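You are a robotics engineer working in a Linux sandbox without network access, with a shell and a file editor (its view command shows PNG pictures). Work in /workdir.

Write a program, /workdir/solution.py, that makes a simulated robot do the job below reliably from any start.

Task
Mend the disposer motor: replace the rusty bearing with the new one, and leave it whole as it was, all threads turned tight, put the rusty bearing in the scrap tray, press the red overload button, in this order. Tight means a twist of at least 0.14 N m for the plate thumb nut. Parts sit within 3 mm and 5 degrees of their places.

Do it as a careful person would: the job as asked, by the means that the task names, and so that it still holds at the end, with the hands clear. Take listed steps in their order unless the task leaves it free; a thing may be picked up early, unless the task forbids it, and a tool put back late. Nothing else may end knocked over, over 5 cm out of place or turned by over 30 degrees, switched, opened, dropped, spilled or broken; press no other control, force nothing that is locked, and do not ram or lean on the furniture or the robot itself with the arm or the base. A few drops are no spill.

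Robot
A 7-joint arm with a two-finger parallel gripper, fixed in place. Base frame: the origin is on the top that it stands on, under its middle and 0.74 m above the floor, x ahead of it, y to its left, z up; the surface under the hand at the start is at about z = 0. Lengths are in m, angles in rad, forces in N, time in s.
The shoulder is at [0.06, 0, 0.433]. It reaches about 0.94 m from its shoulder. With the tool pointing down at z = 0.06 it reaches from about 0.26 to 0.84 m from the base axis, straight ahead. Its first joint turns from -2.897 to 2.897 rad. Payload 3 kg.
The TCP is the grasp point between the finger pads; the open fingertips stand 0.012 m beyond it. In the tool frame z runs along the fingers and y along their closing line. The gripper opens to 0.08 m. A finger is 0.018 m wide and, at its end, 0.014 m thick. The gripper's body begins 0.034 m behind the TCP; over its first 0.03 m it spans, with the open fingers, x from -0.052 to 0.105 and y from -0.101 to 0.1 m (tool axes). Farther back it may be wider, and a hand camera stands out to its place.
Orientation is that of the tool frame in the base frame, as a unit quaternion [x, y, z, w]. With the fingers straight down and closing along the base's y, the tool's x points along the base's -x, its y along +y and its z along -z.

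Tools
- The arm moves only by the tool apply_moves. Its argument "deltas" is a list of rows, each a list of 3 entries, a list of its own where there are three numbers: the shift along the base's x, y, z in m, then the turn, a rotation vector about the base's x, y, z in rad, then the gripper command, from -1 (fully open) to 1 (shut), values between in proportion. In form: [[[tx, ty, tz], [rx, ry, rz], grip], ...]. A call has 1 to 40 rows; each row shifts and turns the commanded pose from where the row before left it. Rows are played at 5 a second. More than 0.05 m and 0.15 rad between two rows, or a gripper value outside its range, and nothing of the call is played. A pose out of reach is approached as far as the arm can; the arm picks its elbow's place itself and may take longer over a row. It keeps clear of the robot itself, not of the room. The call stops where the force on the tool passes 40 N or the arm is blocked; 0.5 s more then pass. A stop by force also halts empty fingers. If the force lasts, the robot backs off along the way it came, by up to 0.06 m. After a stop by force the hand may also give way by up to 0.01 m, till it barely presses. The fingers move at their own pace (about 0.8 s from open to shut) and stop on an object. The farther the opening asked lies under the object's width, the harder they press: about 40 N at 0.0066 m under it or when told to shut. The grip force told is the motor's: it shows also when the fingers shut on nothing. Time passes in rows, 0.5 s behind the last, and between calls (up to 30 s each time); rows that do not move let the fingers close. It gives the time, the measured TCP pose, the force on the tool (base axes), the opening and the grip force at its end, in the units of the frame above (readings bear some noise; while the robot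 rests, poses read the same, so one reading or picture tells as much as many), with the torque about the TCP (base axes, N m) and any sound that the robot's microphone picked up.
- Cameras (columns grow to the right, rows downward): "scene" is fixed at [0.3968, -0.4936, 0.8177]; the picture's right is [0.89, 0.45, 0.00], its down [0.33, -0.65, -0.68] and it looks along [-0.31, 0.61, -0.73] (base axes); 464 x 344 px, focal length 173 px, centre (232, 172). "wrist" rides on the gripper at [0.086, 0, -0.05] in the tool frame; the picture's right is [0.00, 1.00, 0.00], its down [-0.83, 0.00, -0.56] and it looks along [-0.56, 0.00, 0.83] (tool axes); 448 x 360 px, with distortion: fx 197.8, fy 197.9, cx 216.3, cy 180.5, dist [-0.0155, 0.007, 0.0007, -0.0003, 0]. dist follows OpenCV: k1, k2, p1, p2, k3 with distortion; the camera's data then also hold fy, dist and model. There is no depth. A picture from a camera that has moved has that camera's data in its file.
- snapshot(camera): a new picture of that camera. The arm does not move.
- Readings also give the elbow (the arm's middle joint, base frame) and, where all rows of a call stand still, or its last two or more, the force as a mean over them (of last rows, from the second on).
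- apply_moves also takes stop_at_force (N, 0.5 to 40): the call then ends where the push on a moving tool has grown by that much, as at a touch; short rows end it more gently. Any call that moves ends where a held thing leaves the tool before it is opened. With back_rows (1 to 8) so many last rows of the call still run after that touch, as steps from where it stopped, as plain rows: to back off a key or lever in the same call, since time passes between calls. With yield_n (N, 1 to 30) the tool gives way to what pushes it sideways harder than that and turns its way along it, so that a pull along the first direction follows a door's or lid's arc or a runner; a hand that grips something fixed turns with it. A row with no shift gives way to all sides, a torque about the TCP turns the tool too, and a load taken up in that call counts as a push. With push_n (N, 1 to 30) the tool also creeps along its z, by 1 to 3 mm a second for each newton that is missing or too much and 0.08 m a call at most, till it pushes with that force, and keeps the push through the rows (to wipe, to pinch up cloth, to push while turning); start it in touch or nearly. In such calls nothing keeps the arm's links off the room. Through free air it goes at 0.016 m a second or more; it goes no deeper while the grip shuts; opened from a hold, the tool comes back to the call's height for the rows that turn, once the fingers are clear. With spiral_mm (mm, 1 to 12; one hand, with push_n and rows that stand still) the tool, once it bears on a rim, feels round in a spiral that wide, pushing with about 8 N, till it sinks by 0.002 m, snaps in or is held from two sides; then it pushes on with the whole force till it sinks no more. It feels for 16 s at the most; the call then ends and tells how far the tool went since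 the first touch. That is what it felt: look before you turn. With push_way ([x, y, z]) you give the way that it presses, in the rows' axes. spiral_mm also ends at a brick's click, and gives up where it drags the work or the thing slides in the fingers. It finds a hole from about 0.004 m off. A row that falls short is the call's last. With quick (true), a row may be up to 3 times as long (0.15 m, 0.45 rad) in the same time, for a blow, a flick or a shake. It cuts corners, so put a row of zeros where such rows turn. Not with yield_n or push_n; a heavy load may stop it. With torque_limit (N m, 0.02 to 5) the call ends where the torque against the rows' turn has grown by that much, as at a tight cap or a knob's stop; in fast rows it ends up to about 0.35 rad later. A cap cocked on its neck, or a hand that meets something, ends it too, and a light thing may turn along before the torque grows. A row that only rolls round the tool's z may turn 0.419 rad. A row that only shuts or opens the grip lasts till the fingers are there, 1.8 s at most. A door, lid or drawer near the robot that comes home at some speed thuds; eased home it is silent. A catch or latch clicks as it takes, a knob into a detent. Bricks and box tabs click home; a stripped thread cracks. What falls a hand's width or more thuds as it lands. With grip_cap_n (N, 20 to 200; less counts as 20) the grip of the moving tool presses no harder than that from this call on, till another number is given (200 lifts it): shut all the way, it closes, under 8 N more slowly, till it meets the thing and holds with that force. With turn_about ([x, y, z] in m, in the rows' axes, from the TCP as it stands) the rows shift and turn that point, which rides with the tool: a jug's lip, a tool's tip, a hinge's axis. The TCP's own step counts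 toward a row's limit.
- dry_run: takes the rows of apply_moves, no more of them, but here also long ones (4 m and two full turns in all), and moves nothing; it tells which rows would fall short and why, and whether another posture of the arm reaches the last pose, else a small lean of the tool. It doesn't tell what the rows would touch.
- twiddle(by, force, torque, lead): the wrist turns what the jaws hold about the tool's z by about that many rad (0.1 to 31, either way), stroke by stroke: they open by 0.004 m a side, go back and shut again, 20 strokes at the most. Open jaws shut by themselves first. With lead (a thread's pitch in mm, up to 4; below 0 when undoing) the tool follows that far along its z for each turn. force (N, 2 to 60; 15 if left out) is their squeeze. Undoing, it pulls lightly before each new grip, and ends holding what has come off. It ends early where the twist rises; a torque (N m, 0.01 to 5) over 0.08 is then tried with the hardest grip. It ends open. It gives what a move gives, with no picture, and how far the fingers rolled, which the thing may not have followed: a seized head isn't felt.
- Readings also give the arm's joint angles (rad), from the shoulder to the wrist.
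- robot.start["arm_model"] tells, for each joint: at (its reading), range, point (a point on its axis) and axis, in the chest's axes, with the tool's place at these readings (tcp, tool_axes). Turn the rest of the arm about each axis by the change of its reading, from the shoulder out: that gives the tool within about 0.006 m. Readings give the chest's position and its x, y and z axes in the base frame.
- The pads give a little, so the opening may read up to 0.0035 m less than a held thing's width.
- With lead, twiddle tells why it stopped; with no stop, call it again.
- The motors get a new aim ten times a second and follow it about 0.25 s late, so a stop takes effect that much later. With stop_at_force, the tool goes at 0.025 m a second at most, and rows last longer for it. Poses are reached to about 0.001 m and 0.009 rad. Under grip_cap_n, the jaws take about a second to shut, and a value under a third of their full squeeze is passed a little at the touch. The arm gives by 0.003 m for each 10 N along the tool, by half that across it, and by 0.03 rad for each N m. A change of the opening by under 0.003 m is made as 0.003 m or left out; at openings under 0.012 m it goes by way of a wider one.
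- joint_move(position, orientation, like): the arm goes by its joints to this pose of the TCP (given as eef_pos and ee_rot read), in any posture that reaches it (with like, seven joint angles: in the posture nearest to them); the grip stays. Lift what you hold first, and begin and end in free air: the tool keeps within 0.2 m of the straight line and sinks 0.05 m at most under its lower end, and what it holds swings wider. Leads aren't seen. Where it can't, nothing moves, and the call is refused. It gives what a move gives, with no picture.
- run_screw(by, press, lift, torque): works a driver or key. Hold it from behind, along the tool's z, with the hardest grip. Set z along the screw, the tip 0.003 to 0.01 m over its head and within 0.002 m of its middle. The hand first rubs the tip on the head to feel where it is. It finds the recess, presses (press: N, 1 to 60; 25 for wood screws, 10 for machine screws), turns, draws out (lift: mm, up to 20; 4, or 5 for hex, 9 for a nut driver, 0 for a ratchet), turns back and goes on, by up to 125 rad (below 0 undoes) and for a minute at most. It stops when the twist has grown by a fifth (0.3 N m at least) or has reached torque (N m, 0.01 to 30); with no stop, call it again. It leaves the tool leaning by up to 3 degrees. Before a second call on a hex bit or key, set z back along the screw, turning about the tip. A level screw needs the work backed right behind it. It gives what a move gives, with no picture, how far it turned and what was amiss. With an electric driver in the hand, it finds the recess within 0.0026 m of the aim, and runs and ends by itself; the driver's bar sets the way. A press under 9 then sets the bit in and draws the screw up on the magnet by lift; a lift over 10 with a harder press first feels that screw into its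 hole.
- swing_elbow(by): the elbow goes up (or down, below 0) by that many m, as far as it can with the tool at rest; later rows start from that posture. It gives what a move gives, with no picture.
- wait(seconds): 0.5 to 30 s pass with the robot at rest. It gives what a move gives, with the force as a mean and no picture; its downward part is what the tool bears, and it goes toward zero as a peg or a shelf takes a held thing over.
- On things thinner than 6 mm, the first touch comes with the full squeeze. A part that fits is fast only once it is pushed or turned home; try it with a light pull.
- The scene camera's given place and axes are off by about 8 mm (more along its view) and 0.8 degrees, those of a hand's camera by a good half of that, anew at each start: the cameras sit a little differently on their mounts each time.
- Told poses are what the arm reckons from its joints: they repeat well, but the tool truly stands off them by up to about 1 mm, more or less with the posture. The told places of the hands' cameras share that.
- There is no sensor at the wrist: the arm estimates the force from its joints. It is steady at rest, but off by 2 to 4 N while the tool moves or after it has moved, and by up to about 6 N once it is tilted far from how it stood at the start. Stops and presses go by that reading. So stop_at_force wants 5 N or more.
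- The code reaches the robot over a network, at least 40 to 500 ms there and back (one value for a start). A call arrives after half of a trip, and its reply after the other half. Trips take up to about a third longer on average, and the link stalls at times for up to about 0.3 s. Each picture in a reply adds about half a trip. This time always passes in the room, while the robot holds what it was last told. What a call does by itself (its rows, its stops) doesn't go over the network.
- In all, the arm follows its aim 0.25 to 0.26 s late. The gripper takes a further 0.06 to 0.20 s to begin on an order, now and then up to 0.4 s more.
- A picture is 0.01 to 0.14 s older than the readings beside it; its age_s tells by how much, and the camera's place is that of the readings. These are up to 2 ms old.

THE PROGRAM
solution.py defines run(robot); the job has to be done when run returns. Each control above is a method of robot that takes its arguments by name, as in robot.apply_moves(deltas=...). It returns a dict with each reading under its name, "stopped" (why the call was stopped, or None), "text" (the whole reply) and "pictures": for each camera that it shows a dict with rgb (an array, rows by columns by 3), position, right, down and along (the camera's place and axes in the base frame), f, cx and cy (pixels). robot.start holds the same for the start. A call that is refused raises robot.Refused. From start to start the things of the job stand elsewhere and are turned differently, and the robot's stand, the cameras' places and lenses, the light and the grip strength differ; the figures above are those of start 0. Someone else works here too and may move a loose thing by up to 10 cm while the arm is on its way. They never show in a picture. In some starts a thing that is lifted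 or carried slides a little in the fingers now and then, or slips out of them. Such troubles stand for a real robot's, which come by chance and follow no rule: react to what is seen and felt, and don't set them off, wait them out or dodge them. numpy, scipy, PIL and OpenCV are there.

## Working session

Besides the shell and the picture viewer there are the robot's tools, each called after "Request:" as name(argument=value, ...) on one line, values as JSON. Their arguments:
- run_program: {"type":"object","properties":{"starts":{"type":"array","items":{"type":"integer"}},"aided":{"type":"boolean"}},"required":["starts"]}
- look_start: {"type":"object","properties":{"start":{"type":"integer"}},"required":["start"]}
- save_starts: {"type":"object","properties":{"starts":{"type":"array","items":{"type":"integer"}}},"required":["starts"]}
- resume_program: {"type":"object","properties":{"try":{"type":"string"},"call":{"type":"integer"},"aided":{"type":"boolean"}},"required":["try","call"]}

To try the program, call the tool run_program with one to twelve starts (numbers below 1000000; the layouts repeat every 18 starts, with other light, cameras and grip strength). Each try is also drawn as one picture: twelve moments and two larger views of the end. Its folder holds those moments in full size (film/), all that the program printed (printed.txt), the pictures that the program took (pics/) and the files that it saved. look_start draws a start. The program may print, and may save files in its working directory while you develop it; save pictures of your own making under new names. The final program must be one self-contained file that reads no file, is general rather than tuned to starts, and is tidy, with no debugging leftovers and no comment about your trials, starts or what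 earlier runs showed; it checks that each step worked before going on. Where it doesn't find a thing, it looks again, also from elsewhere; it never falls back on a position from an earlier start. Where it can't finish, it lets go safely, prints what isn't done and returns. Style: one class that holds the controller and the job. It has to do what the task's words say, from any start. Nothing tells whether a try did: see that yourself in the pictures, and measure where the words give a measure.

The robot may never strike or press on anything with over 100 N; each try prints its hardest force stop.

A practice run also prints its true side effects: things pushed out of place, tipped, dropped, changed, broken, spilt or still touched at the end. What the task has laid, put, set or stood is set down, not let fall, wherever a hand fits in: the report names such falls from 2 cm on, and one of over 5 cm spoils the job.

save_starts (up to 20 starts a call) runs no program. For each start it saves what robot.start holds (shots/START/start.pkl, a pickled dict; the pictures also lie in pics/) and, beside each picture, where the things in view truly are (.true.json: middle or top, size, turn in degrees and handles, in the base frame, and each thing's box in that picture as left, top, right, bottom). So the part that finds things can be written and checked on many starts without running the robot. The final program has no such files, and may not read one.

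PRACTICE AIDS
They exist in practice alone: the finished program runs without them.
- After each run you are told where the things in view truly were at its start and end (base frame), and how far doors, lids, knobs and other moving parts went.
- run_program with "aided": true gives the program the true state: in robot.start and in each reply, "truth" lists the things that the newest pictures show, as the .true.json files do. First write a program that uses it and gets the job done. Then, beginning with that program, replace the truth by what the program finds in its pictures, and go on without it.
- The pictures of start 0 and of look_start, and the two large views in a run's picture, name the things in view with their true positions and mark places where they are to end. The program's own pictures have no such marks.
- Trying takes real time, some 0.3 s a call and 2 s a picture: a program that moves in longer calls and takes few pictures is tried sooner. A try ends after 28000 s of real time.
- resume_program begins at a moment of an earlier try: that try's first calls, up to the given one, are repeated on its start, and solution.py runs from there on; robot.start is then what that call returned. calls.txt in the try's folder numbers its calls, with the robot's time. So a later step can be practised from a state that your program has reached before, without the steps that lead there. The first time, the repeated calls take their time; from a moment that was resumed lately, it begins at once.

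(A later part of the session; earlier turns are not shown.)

```bash
cd /workdir && cat src/45_rescue.py
```

```text
    # ------------------------------------------------------------------ getting a lost part back

    def look_for(self, item, place, height):
        """The score, centre and axis of the likeliest pose of a part in three views from over the place."""
        angle = self.polar(self.motor)[1]
        if self.head_room(place) < 0.12 and np.linalg.norm(place - self.motor[:2]) > MOTOR_RADIUS:
            height = HIGH
        views = [self.look_down(place + 0.05 * self.heading(angle + k * np.pi / 1.5), height) for k in (1, 0, 2)]
        for colour in TRAY_RIMS:
            self.find_tray(views, colour, place, 0.15)
        votes, pose = self.agreed_sighting(views, item["name"], place, 0.25)
        votes *= MISS_TRUST ** len(self.missed_yaws(dict(item, pose=pose))) * (self.relief(pose, 0.006) == 0)
        flat = (0.3 * votes, np.r_[pose[:2], PARTS[item["name"]]["height"] / 2], np.array([0.0, 0.0, 1.0]))
        if flat[0] >= SURE:
            return flat
        return max(flat, self.locate(views, item, place, 0.17), key=lambda result: result[0])

    def search(self, item):
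        """Looks for a part on the motor and all round it, nearest to where it was first; returns centre and axis."""
        last, middle = item["pose"][:2], self.motor[:2]
        bearing = np.arctan2(*(last - middle)[::-1])
        places = [middle] + [middle + 0.19 * self.heading(bearing + k * np.pi / 3) for k in range(6)]
        places += [last] * int(np.linalg.norm(last - middle) > 0.24)
        self.jaws(0.08)
        found = []
        for place in sorted(places, key=lambda place: np.linalg.norm(place - last)):
            found.append(self.look_for(item, place, TRANSIT if place is middle else 0.25))
            if found[-1][0] >= SURE:
                break
        else:
            likeliest = sorted(found, key=lambda result: -result[0])[:2]
            found += [self.look_for(item, centre[:2], TRANSIT) for _, centre, _ in likeliest]
        score, centre, axis = max(found, key=lambda result: result[0])
        if score < 0.6 * SURE:
            raise RuntimeError(f"the {item['name']} was not found")
        item["pose"] = np.r_[centre[:2], centre[2] - PARTS[item["name"]]["height"] / 2, 0, 0, 0]
        return centre, axis

    def fingertip_heights(self, places, frame, span, gap, over_motor):
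        """How low the fingertips get at each place, as they close from the gap to the span."""
        across = np.linspace(span / 2, gap / 2 + FINGER_THICKNESS, 7)
        swept = np.stack(np.meshgrid(np.linspace(-1, 1, 7) * FINGER_HALF_WIDTH, np.r_[across, -across]), -1)
        points = places[:, None] + swept.reshape(-1, 2) @ frame
        past_wall = over_motor & (np.linalg.norm(points - self.motor[:2], axis=-1) > MOTOR_RADIUS)
        return np.maximum(self.relief(points, 0.0005), past_wall * SEATS["plate"][2]).max(1) + 0.0005

    def rescue_grips(self, item, centre, axis):
        """Ways to get the fingers round a part that lies askew: their merit, fingertip place, yaw and gap."""
        radius, half = PARTS[item["name"]]["width"] / 2, PARTS[item["name"]]["height"] / 2
        palm = np.stack(np.meshgrid(np.linspace(-0.022, 0.022, 12), np.linspace(-0.1, 0.1, 51)), -1).reshape(-1, 2)
        shifts = np.linspace(-1, 1, 19) * (FINGER_HALF_WIDTH + 0.25 * radius)
        outward = np.arctan2(*(centre - self.motor[:3])[1::-1])
        over_motor = centre[2] > 0.1
        for yaw in self.wrist_yaws(centre, outward + np.arange(64) * np.pi / 32):
            frame = np.array([self.heading(yaw), self.heading(yaw + np.pi / 2)])
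            facing = abs(frame[1] @ axis[:2])
            span = 2 * (radius * np.sqrt(1 - facing ** 2) + half * facing)
            highest = centre[2] + (0.6 * radius if facing > 0.9 else half * axis[2] * (facing < 0.4))
            doubt = (0.012 * facing * np.sqrt(1 - facing ** 2) + 0.001 * facing
                     + 0.004 * sum(abs(np.sin(yaw - other)) < 0.4 for other in self.missed_yaws(item)))
            places = centre[:2] + shifts[:, None] * frame[0]
            lowest = np.full(len(places), centre[2] - 0.006)
            if over_motor:
                lowest = np.maximum(lowest, self.relief(places[:, None] + palm @ frame, 0).max(1) - PALM_HEIGHT)
            for spare in (0.004, 0.006, 0.009, SPARE_GAP):
                tips = np.maximum(lowest, self.fingertip_heights(places, frame, span, span + spare, over_motor))
                merits = (np.minimum(highest - tips, 0.006) + 2 * np.minimum(highest - tips, 0)
                          + 0.2 * spare - 35 * shifts ** 2 - doubt)
                best = merits.argmax()
                tip = max(lowest[best], tips[best] - 0.005 * over_motor)
                yield merits[best], np.r_[places[best], tip], yaw, span + spare

    def plate_ways(self, centre, axis):
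        """Ways to the boss of the plate as it leans on something, the roomiest first."""
        plate = PARTS["plate"]
        tilt, azimuth = np.arccos(axis[2]), np.arctan2(axis[1], axis[0])
        grip = centre + (plate["grasp"] - plate["height"] / 2 + 0.001) * axis
        stances = [np.r_[grip, self.easy_yaw(centre, [azimuth + turn]), lean]
                   for turn, lean in ((0, tilt), (np.pi, -tilt))]
        return [(stance + np.r_[0.055 * axis, 0, 0], stance, plate["width"] + SPARE_GAP)
                for stance in sorted(stances, key=lambda stance: -self.clearance(stance, 0))
                if self.clearance(stance, 0) > -0.003]

    def rescue_ways(self, item, centre, axis):
        """The best unlike ways to a part that lies askew: where to start, where to grip, and the gap."""
        if item["name"] == "plate" and axis[2] < np.cos(0.3):
            return self.plate_ways(centre, axis)
        over_motor = centre[2] > 0.1
        grips = list(self.rescue_grips(item, centre, axis))
        leans = (0.0,) if over_motor else LEANS + STEEP_LEANS
        lift = (0, 0, PARTS[item["name"]]["grasp"] - FINGERTIP)
        ways = []
        for (merit, tip, yaw, gap), lean in sorted(((grip, lean) for grip in grips for lean in leans),
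                                                   key=lambda pair: 0.003 * abs(pair[1]) - pair[0][0]):
            if merit < -0.03 or len(ways) > 40:
                break
            if all(abs(yaw - way[1][3]) > 0.25 or lean != way[1][4] for way in ways):
                stance = self.grasping(item["name"], tip - lift, yaw, lean)
                start = stance - np.r_[self.attitude(yaw, lean).apply([0, 0, RUN_UP]), 0, 0]
                start[2] = max(start[2], (TRANSIT - 0.01) * over_motor)
                wrist = self.wrist(start)
                if lean and self.polar(wrist)[0] > NEAREST and self.head_room(wrist) < min(self.head_room(tip), 0.04):
                    continue
                if over_motor or self.clearance(stance, 0) > 0.003 and self.clearance(start) > MARGIN:
                    ways.append((start, stance, gap))
        return ways

    def rescue(self, item, centre, axis):
        """Takes up a part that lies askew or in a tight place."""
        ways = self.rescue_ways(item, centre, axis)
        self.jaws(PARTS[item["name"]]["width"] + SPARE_GAP)
        reached = self.go_down([way[0] for way in ways], 0, RUN_UP, stop_at_force=15)
        start, stance, gap = next(way for way in ways if way[0] is reached)
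        self.jaws(gap)
        if axis[2] > np.cos(0.2):
            for _, pose in self.sightings(self.look(), PARTS[item["name"]], centre, 0.008, item["pose"][2])[:1]:
                start, stance = (goal + np.r_[(pose[:3] - centre)[:2], 0, 0, 0] for goal in (start, stance))
                self.go(start)
        self.settle()
        self.glide(stance, step=0.003, stop_at_force=8)
        self.jaws(0)
        width = self.state["finger_gap"]
        if width < 0.007 or not self.glide(start, step=0.004, stop_at_force=15):
            self.jaws(min(gap, width + 0.02))
            self.go(start)
            raise RuntimeError(f"the {item['name']} could not be lifted")
        self.lying = [other for other in self.lying if other is not item]
        self.held, self.askew = item["name"], self.tool.inv().apply(axis)
        self.rise()

    def lay_flat(self):
        """Lets a rescued part down onto the bench, leaning so that it comes to lie on its face."""
        name = self.held
        lean = max(np.linspace(-0.4, 0.7, 12),
                   key=lambda lean: abs(self.attitude(0, lean).apply(self.askew)[2]) - 0.01 * abs(lean))
        height = 0.03 + PARTS[name]["circles"][0][3] * np.hypot(*self.attitude(0, lean).apply(self.askew)[:2])
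        self.glide(np.r_[self.aim[:4], lean])
        self.go_down((stance for spot in self.free_spots(name) for stance in self.roomiest(
            name, [np.r_[spot, height, yaw, lean] for yaw in self.wrist_yaws(spot)])), 0.01)
        self.touch(0.0)
        self.jaws(self.state["finger_gap"] + SPARE_GAP)
        self.note_lying(name, np.r_[self.tcp, 0, 0, 0], lost=True)
        self.rise()

    def rolled(self, stance, place):
        """The stance that holds a nut, gripped at the place, a little over it with the hand leant the other way."""
        centre = place + (0, 0, NUT["height"] / 2)
        offset = self.attitude(*stance[3:]).inv().apply(centre - stance[:3])
        turn = self.attitude(stance[3], ROLLING_LEANS[1])
        return np.r_[centre + (0, 0, 0.004) - turn.apply(offset), stance[3], ROLLING_LEANS[1]]

    def rolling_grasps(self, name, place, item=None):
        """Stances to take a nut at the place, from which the arm has room to lean right over to its other side."""
        def free(stance):
            turn = self.attitude(*stance[3:])
            points, back = turn.apply(self.hand) + stance[:3], stance[:3] - turn.apply([0, 0, WRIST_BACK])
            return (self.clearance(stance) > MARGIN and (points[:, 2] > self.relief(points, 0.01) + 0.004).all()
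                    and np.linalg.norm(back[:2] - self.motor[:2]) > ROLLING_ROOM
                    and (stance[4] < 0 or self.head_room(back) > 0.12))

        azimuth = self.polar(place)[1]
        for turn in np.copysign((0.9, 0.7, 1.1, 0.5), self.polar(self.motor)[1] - azimuth):
            stance = self.grasping(name, place, azimuth + turn, ROLLING_LEANS[0])
            path = [stance, self.rolled(stance, place)]
            if (all(map(free, path)) and self.roomiest(name, [stance], item)
                    and self.reachable(self.route(stance) + path[1:])):
                yield stance

    def rolling_places(self):
        """Free places on the bench where the held nut can be rolled over, far from the motor and from walls."""
        points = self.bench["points"]
        reach, away = (np.linalg.norm(points - centre, axis=1) for centre in (SHOULDER, self.motor[:2]))
        room = np.minimum(self.bench["room"], self.bench["inside"] - 0.005)
        for item in self.lying:
            radius = PARTS[item["name"]]["circles"][0][3]
            room = np.minimum(room, np.linalg.norm(points - item["pose"][:2], axis=1) - radius)
        merit = (np.minimum(away, 0.33) + np.minimum(self.bench["elbow room"], 0.3)
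                 + 2 * np.minimum(room, 0.06) - 0.2 * np.abs(reach - 0.62))
        usable = (room > 0.03) & (reach > 0.4) & (reach < 0.675) & (away > ROLLING_ROOM) & (away < 0.42)
        tried = []
        for spot in points[usable][np.argsort(-merit[usable])]:
            if len(tried) < 8 and all(np.linalg.norm(spot - other) > 0.03 for other in tried):
                tried.append(spot)
                if next(self.rolling_grasps(self.held, np.r_[spot, 0.0]), None) is not None:
                    yield np.r_[spot, 0.0]

    def turn_over(self, item):
        """Rolls a nut that lies upside down onto its side, and with a second grip on to its other face."""
        name, place, lift = item["name"], item["pose"][:3], np.array([0, 0, 0.01, 0, 0])
        stance = self.go_down(self.rolling_grasps(name, place, item), 0.02)
        for raised in (0, (NUT["width"] - NUT["height"]) / 2):
            self.touch(stance[2] + raised, 8)
            self.jaws(0)
            if not self.gripping(name):
                raise RuntimeError(f"the {name} could not be turned over")
            self.go(self.aim + lift, self.rolled(stance, place) + lift, step=0.005)
            self.touch(0.0)
            self.jaws(NUT["width"] + 0.008)
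            self.go(self.aim + 0.4 * lift, stance + lift)
        self.rise()

    def lies_free(self, item):
        """Whether a part lies on the bench, clear of the motor and the other parts, and was not missed there."""
        place, radius = item["pose"][:3], PARTS[item["name"]]["circles"][0][3]
        crowded = any(np.linalg.norm((other - place)[:2]) < radius + PARTS[name]["circles"][0][3] + 0.004
                      for name, other in self.known_parts())
        return (place[2] < 0.009 and np.linalg.norm((self.motor[:3] - place)[:2]) > 0.15 + 0.4 * radius
                and not crowded and not self.missed_yaws(item))

    def recover(self):
        """Brings the hand up, and sees to it that a lost part lies flat on the bench at a known place."""
        if self.gap == 0 and not self.held:
            self.jaws(self.state["finger_gap"] + SPARE_GAP)
        self.rise()
        for _ in range(5):
            self.straighten()
            if self.held and self.askew is not None:
                self.lay_flat()
            item = next((item for item in self.lying[::-1] if item["lost"]), None)
            if not item:
                return
            if self.held:
                self.lay_aside()
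            centre, axis = self.search(item)
            if axis[2] > np.cos(0.35) and self.lies_free(item):
                item["pose"][2], item["lost"] = 0.0, False
                continue
            if 0.1 < centre[2] < SEATS["bearing"][2] and axis[2] > np.cos(0.6):
                self.take_off("bearing")
            self.try_for(item, self.rescue, centre, axis)
        raise RuntimeError("a part does not come to lie flat")
```

```bash
cd /workdir && cat src/40_hold.py src/50_job.py
```

```text
    # ------------------------------------------------------------------ taking up and setting down

    def note_lying(self, name, pose, lost=False):
        """Remembers a part that lies loose, and with it the places and yaws at which the hand has missed it."""
        self.lying.append({"name": name, "pose": pose, "lost": lost, "misses": []})
        return self.lying[-1]

    @staticmethod
    def missed_yaws(item):
        return [yaw for spot, yaw in item["misses"] if np.linalg.norm((spot - item["pose"][:3])[:2]) < 0.012]

    def try_for(self, item, taking, *arguments):
        """Tries to take a lying part; after a miss the part counts as lost."""
        try:
            taking(item, *arguments)
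        except RuntimeError:
            item["misses"].append((item["pose"][:3] + (0, 0, PARTS[item["name"]]["height"] / 2), self.aim[3]))
            item["lost"] = True
            raise

    def note_hold(self, name, pose):
        """Remembers how the part at this pose sits in the hand."""
        tool = self.tool.as_matrix()
        self.held, self.hold = name, (tool.T @ (pose[:3] - self.tcp), tool.T @ self.turn(pose))
        self.askew = None

    def held_pose(self):
        tool = self.tool.as_matrix()
        axes = tool @ self.hold[1]
        tilt = np.cross((0, 0, 1), axes[:, 2])
        tilt *= np.arccos(np.clip(axes[2, 2], -1, 1)) / (np.linalg.norm(tilt) + 1e-9)
        level = Rotation.from_rotvec(-tilt).as_matrix() @ axes
        return np.r_[self.tcp + tool @ self.hold[0], np.arctan2(level[1, 0], level[0, 0]), tilt[:2]]

    def check_hold(self, view):
        """Measures how the part sits in the fingers now; tells whether it could be made out."""
        shape, pose = UPTURNED_NUT if self.upturned else PARTS[self.held], self.held_pose()
        yaw = 0.03 * shape.get("keyed", False)
        fitted, _, share = self.fit([view], shape, pose, [0.001, 0.001, 0.0002, yaw, 0.005, 0.005], held=True)
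        if share < 0.5:
            pose = self.snap(view, shape, pose, (0.008, 0, 0.008), 0.001, held=True)
            slid, _, better = self.fit([view], shape, pose, [0.002, 0.001, 0.002, 3 * yaw, 0.03, 0.2], held=True)
            if better > share + 0.08:
                fitted, share = slid, better
        if share > 0.35:
            self.note_hold(self.held, fitted)
        return share > 0.35

    def carrying(self, place, yaw):
        """The stance that holds the part level at the place."""
        offset, axes = self.hold
        lean = np.arctan2(axes[0, 2], -axes[2, 2])
        lean *= abs(lean) > 0.04
        return np.r_[place - self.attitude(yaw, lean).apply(offset), yaw, lean]

    def grasping(self, name, pose, yaw, lean=0.0):
        """The stance that takes a part by its sides with the fingertips just over its underside."""
        turn = self.attitude(yaw, lean)
        lowest = turn.apply([-np.sign(lean) * FINGER_HALF_WIDTH, 0, FINGERTIP])
        on_axis = turn.apply([-np.clip(lean / 0.75, -1, 1) * FINGER_HALF_WIDTH, 0, FINGERTIP])
        return np.r_[pose[:2] - on_axis[:2], pose[2] + PARTS[name]["grasp"] - FINGERTIP - lowest[2], yaw, lean]

    def roomiest(self, name, stances, item=None):
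        """A few unlike ones of the stances, with room for the hand and for the fingers round the part."""
        ring = np.array([self.heading(angle) for angle in np.linspace(0, 2 * np.pi, 80)])
        board = self.outline(HOUSING)[0]
        things = [self.placed(self.motor, board)[:, :2]] + [tray["rim"] for tray in self.trays.values()]
        things += [other["pose"][:2] + PARTS[other["name"]]["circles"][0][3] * ring
                   for other in self.lying if other is not item]
        things = np.vstack(things)
        fingers = (FINGER_HALF_WIDTH, (PARTS[name]["width"] + SPARE_GAP) / 2 + FINGER_THICKNESS)
        rated = []
        for stance in stances:
            offsets = (things - stance[:2]) @ np.column_stack([self.heading(stance[3] + k) for k in (0, np.pi / 2)])
            finger_room = np.linalg.norm(np.maximum(np.abs(offsets) - fingers, 0), axis=1).min()
            room = self.clearance(stance)
            if room > MARGIN and finger_room > 0:
                turning = abs(stance[3] - self.polar(stance)[1] - np.mean(WRIST_TURN))
                rated.append((min(room, 0.03) + 2 * min(finger_room, 0.008) - 0.002 * turning, stance))
        chosen = []
        for _, stance in sorted(rated, key=lambda pair: -pair[0]):
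            if all(abs(stance[3] - other[3]) > 0.35 for other in chosen):
                chosen.append(stance)
        return chosen[:4]

    def grasps(self, item):
        """Stances to take a lying part, the upright ones first."""
        name, pose = item["name"], item["pose"]
        yaws = self.wrist_yaws(pose)
        if name == "plate":
            turns = [t for t in np.arange(4) * np.pi / 2 if self.wrist_yaws(self.motor, [self.motor[3] + t])]
            yaws = self.wrist_yaws(pose, pose[3] + np.array(turns))
        for lean in LEANS:
            stances = [self.grasping(name, pose, yaw, lean) for yaw in yaws]
            stances = [stance for stance in stances if not self.stand_hides(stance, pose[:3])]
            for cramped in (False, True):
                yield from self.roomiest(name, [s for s in stances if self.cramped([s, s]) == cramped], item)

    def stand_hides(self, stance, point):
        """Whether the robot's stand is in the camera's line to the point, from a little over the stance."""
        eye = stance[:3] + self.attitude(*stance[3:]).apply(CAMERA) + (0, 0, 0.025)
        line = np.linspace(point, eye, 30)
        return ((line > STAND[0] - 0.005) & (line < STAND[1] + (0.005, 0.005, 0))).all(1).any()

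    def pick(self, name):
        """Takes up a lying part, right side up."""
        for _ in range(3):
            self.try_for(next(item for item in self.lying if item["name"] == name), self.take_up)
            self.straighten()
            if not self.upturned:
                return
            self.set_down(self.rolling_places())
            self.try_for(self.lying[-1], self.turn_over)
        raise RuntimeError(f"the {name} does not come to lie right side up")

    def take_up(self, item):
        """Takes up a part that lies flat."""
        name = item["name"]
        for _ in range(3):
            self.jaws(PARTS[name]["width"] + SPARE_GAP)
            stance = self.go_down(self.grasps(item), 0.1 if name == "plate" else 0.065)
            view = self.look()
            seen = self.sightings(view, PARTS[name], item["pose"], 0.025, item["pose"][2])
            if not seen:
                break
            moved = seen[0][1] - item["pose"]
            item["pose"] = seen[0][1]
            item["pose"][2] = TRAY_FLOOR * (item["pose"][2] > TRAY_FLOOR / 2)
            turned = ((moved[3] + np.pi) % (2 * np.pi) - np.pi) * (name == "plate")
            if np.linalg.norm(moved[:2]) < 0.008 and abs(turned) < 0.15:
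                self.close_on(item, view, stance[3] + turned, stance[4])
            self.rise()
            if self.held:
                return
        raise RuntimeError(f"the {name} is not seen where it lay")

    def close_on(self, item, view, yaw, lean):
        """Goes down round a part that the view shows, checks how it lies, and grips it."""
        name, shape = item["name"], PARTS[item["name"]]
        keyed = shape.get("keyed", False)
        pose = self.fit([view], shape, item["pose"], [0.003, 0.003, 0.001, 0.03 * keyed, 0, 0])[0]
        stance = self.grasping(name, pose, yaw, lean)
        self.go(stance + (0, 0, 0.025, 0, 0))
        views = [view, self.look()]
        slack = [0.002, 0.002, 0.002, 0.03 * keyed, 0, 0]
        pose, _, share = self.fit(views, shape, pose, slack)
        if shape is NUT:
            other, _, better = self.fit(views, UPTURNED_NUT, pose, slack)
            if better > share + 0.1:
                pose, share, self.upturned = other, better, True
        if share < 0.5:
            raise RuntimeError(f"the {name} does not lie flat")
        item["pose"] = pose
        stance = self.grasping(name, pose, yaw, lean)
        self.go(stance + (0, 0, 0.02, 0, 0))
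        if self.touch(stance[2], 8) and self.tcp[2] > stance[2] + 0.003:
            raise RuntimeError(f"the fingers did not get down round the {name}")
        self.settle()
        self.jaws(0)
        if not self.gripping(name):
            raise RuntimeError(f"the {name} was not gripped")
        self.lying = [other for other in self.lying if other is not item]
        self.note_hold(name, pose)
        self.check_hold(self.look())

    def set_down(self, places):
        """Sets the held part down at the first of the places that the arm can get to."""
        name = self.held
        stance = self.go_down((stance for place in places for stance in self.roomiest(
            name, [self.carrying(place, yaw) for yaw in self.wrist_yaws(place)])), 0.04)
        place = stance[:3] + self.attitude(*stance[3:]).apply(self.hold[0])
        self.check_hold(self.look())
        stance = self.carrying(place, stance[3])
        self.go(stance + (0, 0, 0.02, 0, 0))
        if not self.touch(stance[2] - 0.008) or self.held_pose()[2] > place[2] + 0.006:
            self.bench["room"] = np.minimum(self.bench["room"],
                                            np.linalg.norm(self.bench["points"] - place[:2], axis=1))
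            raise RuntimeError(f"the place for the {name} was not free")
        pose = self.held_pose()
        self.jaws(PARTS[name]["width"] + SPARE_GAP)
        self.note_lying(name, np.r_[pose[:2], place[2], pose[3], 0, 0])
        self.rise()

    def lay_aside(self):
        self.set_down(np.r_[spot, 0.0] for spot in self.free_spots(self.held))

    # ------------------------------------------------------------------ the job

    def seat_yaw(self, seat):
        """The hand's yaw at a seat: square to the plate's boss, or with the fingers clear of the posts."""
        if seat == "plate":
            turns = np.array([self.aim[3] - self.held_pose()[3]] if self.held else [0, np.pi])
        elif "stud" in seat:
            turns = np.array([np.pi * (seat == "near stud"), np.pi / 2, -np.pi / 2])
        else:
            turns = np.arctan2(BUTTON[1], BUTTON[0]) + np.array([0, np.pi])
        return self.easy_yaw(self.seat(seat), self.motor[3] + turns)

    def go_over(self, seat):
        """Goes over a seat and measures the motor's place from there; returns the view."""
        for _ in range(3):
            self.travel([*self.seat(seat)[:2], TRANSIT, self.seat_yaw(seat), 0])
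            view = self.look()
            if self.held == "plate" or self.check_motor(view):
                return view
        raise RuntimeError("the motor's place could not be measured")

    def seated(self, seat, name):
        """Whether the part is seen on its seat, level and at the right height."""
        view = self.go_over(seat)
        pose = np.r_[self.seat(seat), self.motor[3], 0, 0]
        fitted, _, share = self.fit([view], PARTS[name], pose, [0.0005, 0.0005, 0.002, 0.03 * (seat == "plate"), 0, 0])
        return share > (0.25 if name == "collar" else 0.42) and np.linalg.norm(fitted[:3] - pose[:3]) < 0.002

    def doubt(self, seat):
        """After a failed grip at a seat: takes the part for lost unless it is seen there."""
        name = self.fitted[seat]
        self.jaws(PARTS[name]["width"] + SPARE_GAP)
        self.rise()
        if not self.seated(seat, name):
            del self.fitted[seat]
            self.note_lying(name, np.r_[self.seat(seat), 0, 0, 0], lost=True)
        raise RuntimeError(f"the {name} was not gripped on its seat")

    def stroke(self, seat, direction, height):
        """Winds the open hand back, grips the nut at this height and turns it; returns the turn."""
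        start, end = STROKE[::direction]
        self.jaws(NUT["width"] + 0.008)
        self.roll(start)
        self.go(self.at_height(height))
        self.jaws(0)
        if not self.gripping(self.fitted[seat]):
            self.doubt(seat)
        if direction > 0:
            self.go(self.at_height(height - THREAD_PITCH))
        return self.roll(end)

    def unscrew(self, seat):
        """Turns the nut between the fingers until a light pull lifts it; ends holding it."""
        bottom, risen = self.aim[2], 0.0
        while risen < 2 * THREAD_RUN:
            risen += self.stroke(seat, -1, bottom + min(risen, THREAD_RUN)) / (2 * np.pi) * THREAD_PITCH
            if risen > THREAD_RUN + THREAD_PITCH and not self.touch(self.aim[2] + 0.008, 8, 0.001):
                return
        raise RuntimeError("a thumb nut did not come off")

    def tighten(self, seat):
        """Runs the nut between the fingers down, until it is twice found to bear the tightening twist."""
        bottom = self.seat(seat)[2] + NUT["grasp"]
        left, proofs = THREAD_RUN, 0
        while left > -THREAD_RUN:
            left -= self.stroke(seat, 1, bottom + max(left, THREAD_PITCH)) / (2 * np.pi) * THREAD_PITCH
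            if left < 0:
                self.jaws(NUT["width"] + 0.008)
                self.roll(np.mean(STROKE) - 0.7)
                self.state = self.robot.twiddle(by=1.4, force=25, torque=TIGHT_TORQUE)
                proofs += "torque asked" in (self.state["stopped"] or "")
                place, self.gap = self.aim[:3], self.state["finger_gap"]
                self.follow_arm()
                self.go(np.r_[place, self.aim[3], 0])
                if proofs == 2:
                    return
        raise RuntimeError("a thumb nut did not get tight")

    def take_off(self, seat):
        """Takes the part off a seat and lays it aside."""
        if seat in self.fitted:
            name = self.fitted[seat]
            self.jaws(PARTS[name]["width"] + SPARE_GAP)
            self.go_over(seat)
            pose = np.r_[self.seat(seat), self.motor[3], 0, 0]
            stance = self.grasping(name, pose, self.seat_yaw(seat))
            self.go(np.r_[stance[:2], POST_TOP + FINGERTIP + 0.01, stance[3:]])
            self.settle()
            if self.touch(stance[2], 8) and self.tcp[2] > stance[2] + 0.003:
                self.doubt(seat)
            self.settle()
            if "stud" in seat:
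                self.unscrew(seat)
                pose[:3] = self.tcp - (0, 0, PARTS[name]["grasp"])
            self.jaws(0)
            if not self.gripping(name):
                self.doubt(seat)
            self.note_hold(name, pose)
            del self.fitted[seat]
            if not self.glide(self.at_height(POST_TOP + FINGERTIP + 0.012), step=0.005, stop_at_force=20):
                self.fitted[seat] = name
                self.jaws(PARTS[name]["width"] + SPARE_GAP)
                raise RuntimeError(f"the {name} sticks")
            self.go(self.at_height(TRANSIT))
        if self.held:
            self.lay_aside()

    def thread_on(self, seat):
        """Lowers the held part over its post; where it catches, tries a little aside and then feels round."""
        run, force = (THREAD_RUN, 6) if "stud" in seat else (0.0, 10)
        bottom, over = self.seat(seat)[2], self.aim
        for k, spiral in enumerate((0, 0, 0, 0, 0, 2, 4, 4), 1):
            self.touch(self.aim[2] - self.held_pose()[2] + bottom - 0.005, force)
            if self.held_pose()[2] > POST_TOP - 0.003 and not spiral:
                aside = 0.0005 * np.sqrt(k) * self.heading(2.4 * k)
                self.go(self.at_height(over[2]), over + np.r_[aside, 0, 0, 0])
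            elif self.held_pose()[2] > bottom + run + 0.003:
                self.play(self.still(3), push_n=force, spiral_mm=max(spiral, 2))
                self.follow_arm()
            if self.held_pose()[2] < bottom + run + 0.003:
                return
        raise RuntimeError(f"the {self.held} did not go down onto its seat")

    def put_on(self, seat, name):
        """Fetches a part and seats it; a nut is also turned tight."""
        if seat in self.fitted:
            self.take_off(seat)
        if self.held:
            self.lay_aside()
        if seat == "collar" and "bearing" not in self.fitted:
            self.put_on("bearing", "new bearing")
        if name == "plate":
            self.go_over(seat)
        self.pick(name)
        if abs(self.carrying(self.tcp, 0)[4]) > 0.1:
            self.lay_aside()
            self.pick(name)
        self.check_hold(self.go_over(seat))
        self.go(self.carrying(np.r_[self.seat(seat)[:2], POST_TOP + 0.008], self.seat_yaw(seat)))
        view = self.look()
        if name != "plate" and not self.check_motor(view):
            raise RuntimeError("the motor has moved")
        self.check_hold(view)
        self.go(self.carrying(np.r_[self.seat(seat)[:2], POST_TOP + 0.005], self.seat_yaw(seat)))
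        self.settle(0.0002)
        self.thread_on(seat)
        self.fitted[seat] = name
        if "stud" in seat:
            self.tighten(seat)
        self.jaws(PARTS[name]["width"] + SPARE_GAP)
        self.go(self.at_height(TRANSIT))
        if not self.seated(seat, name):
            raise RuntimeError(f"the {name} is not seen on its seat")

    def go_over_tray(self):
        """Goes over the scrap tray, looking round for it if it is gone; returns its middle."""
        outward = self.heading(self.polar(self.motor)[1])
        last = self.trays["red"]["middle"] if "red" in self.trays else self.motor[:2] + 0.24 * outward
        sideways = 0.12 * outward[::-1] * (1, -1)
        for place, height in ((last, TRANSIT), (last, 0.33), (last + sideways, 0.33), (last - sideways, 0.33)):
            radius, angle = self.polar(place)
            self.travel([*SHOULDER + min(radius, 0.7) * self.heading(angle), height, angle, 0])
            if self.find_tray([self.look()], "red", place, 0.3):
                return self.trays["red"]["middle"]
        raise RuntimeError("the scrap tray was not found")

    def scrap(self):
        """Sets the rusty bearing down in the scrap tray."""
        if not self.held:
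            self.pick("rusty bearing")
        middle = self.go_over_tray()
        outward = self.heading(self.polar(middle)[1])
        self.set_down([np.r_[middle + shift * outward, TRAY_FLOOR] for shift in (0, -0.02, 0.02)])
        if np.linalg.norm(self.lying[-1]["pose"][:2] - self.go_over_tray()) > 0.04:
            raise RuntimeError("the rusty bearing is not in the scrap tray")

    def press_button(self):
        """Presses the overload button home with the end of one finger, until it clicks."""
        self.go_over("plate")
        self.jaws(0)
        button = self.placed(self.motor, BUTTON)
        place = button[:2] + FINGER_THICKNESS / 2 * self.heading(self.aim[3] + np.pi / 2)
        self.go(np.r_[place, button[2] + FINGERTIP + 0.004, self.aim[3:]])
        self.settle()
        self.touch(button[2] + FINGERTIP - BUTTON_TRAVEL - 0.002, 15, 0.001)
        clicked = "click" in self.state["text"]
        self.go(self.at_height(button[2] + FINGERTIP + 0.006), step=0.003)
        self.go(self.at_height(TRANSIT))
        if not clicked:
            raise RuntimeError("the button did not click")

    def steps(self):
        yield "find the motor and the trays", self.survey
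        for seat in ("near stud", "far stud", "plate", "collar", "bearing"):
            yield f"take off the {self.fitted[seat]}", lambda seat=seat: self.take_off(seat)
        for seat, name in (("bearing", "new bearing"), ("collar", "collar"), ("plate", "plate"),
                           ("near stud", "near nut"), ("far stud", "far nut")):
            yield f"fit the {name}", lambda seat=seat, name=name: self.put_on(seat, name)
        yield "put the rusty bearing in the scrap tray", self.scrap
        yield "press the overload button", self.press_button

    def attempt(self, step):
        """Does a step, starting it over after a mishap; returns the last trouble if it never works."""
        trouble = None
        for _ in range(8):
            try:
                self.recover()
                step()
                return None
            except (RuntimeError, self.robot.Refused) as error:
                trouble = error
        return trouble

    def withdraw(self):
        """Lays down whatever is still held and takes the hand away."""
        if self.held:
            self.lay_aside()
        self.jaws(0.08)
        self.go(self.at_height(0.33))

    def mend(self):
        steps = list(self.steps())
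        for done, (_, step) in enumerate(steps):
            trouble = self.attempt(step)
            if trouble:
                print(f"Stopped because {trouble}. Not done:", "; ".join(label for label, _ in steps[done:]))
                break
        else:
            print("The motor is mended, the rusty bearing is scrapped and the button is pressed.")
        self.lying = [item for item in self.lying if not item["lost"]]
        self.attempt(self.withdraw)


def run(robot):
    MotorMender(robot).mend()
```

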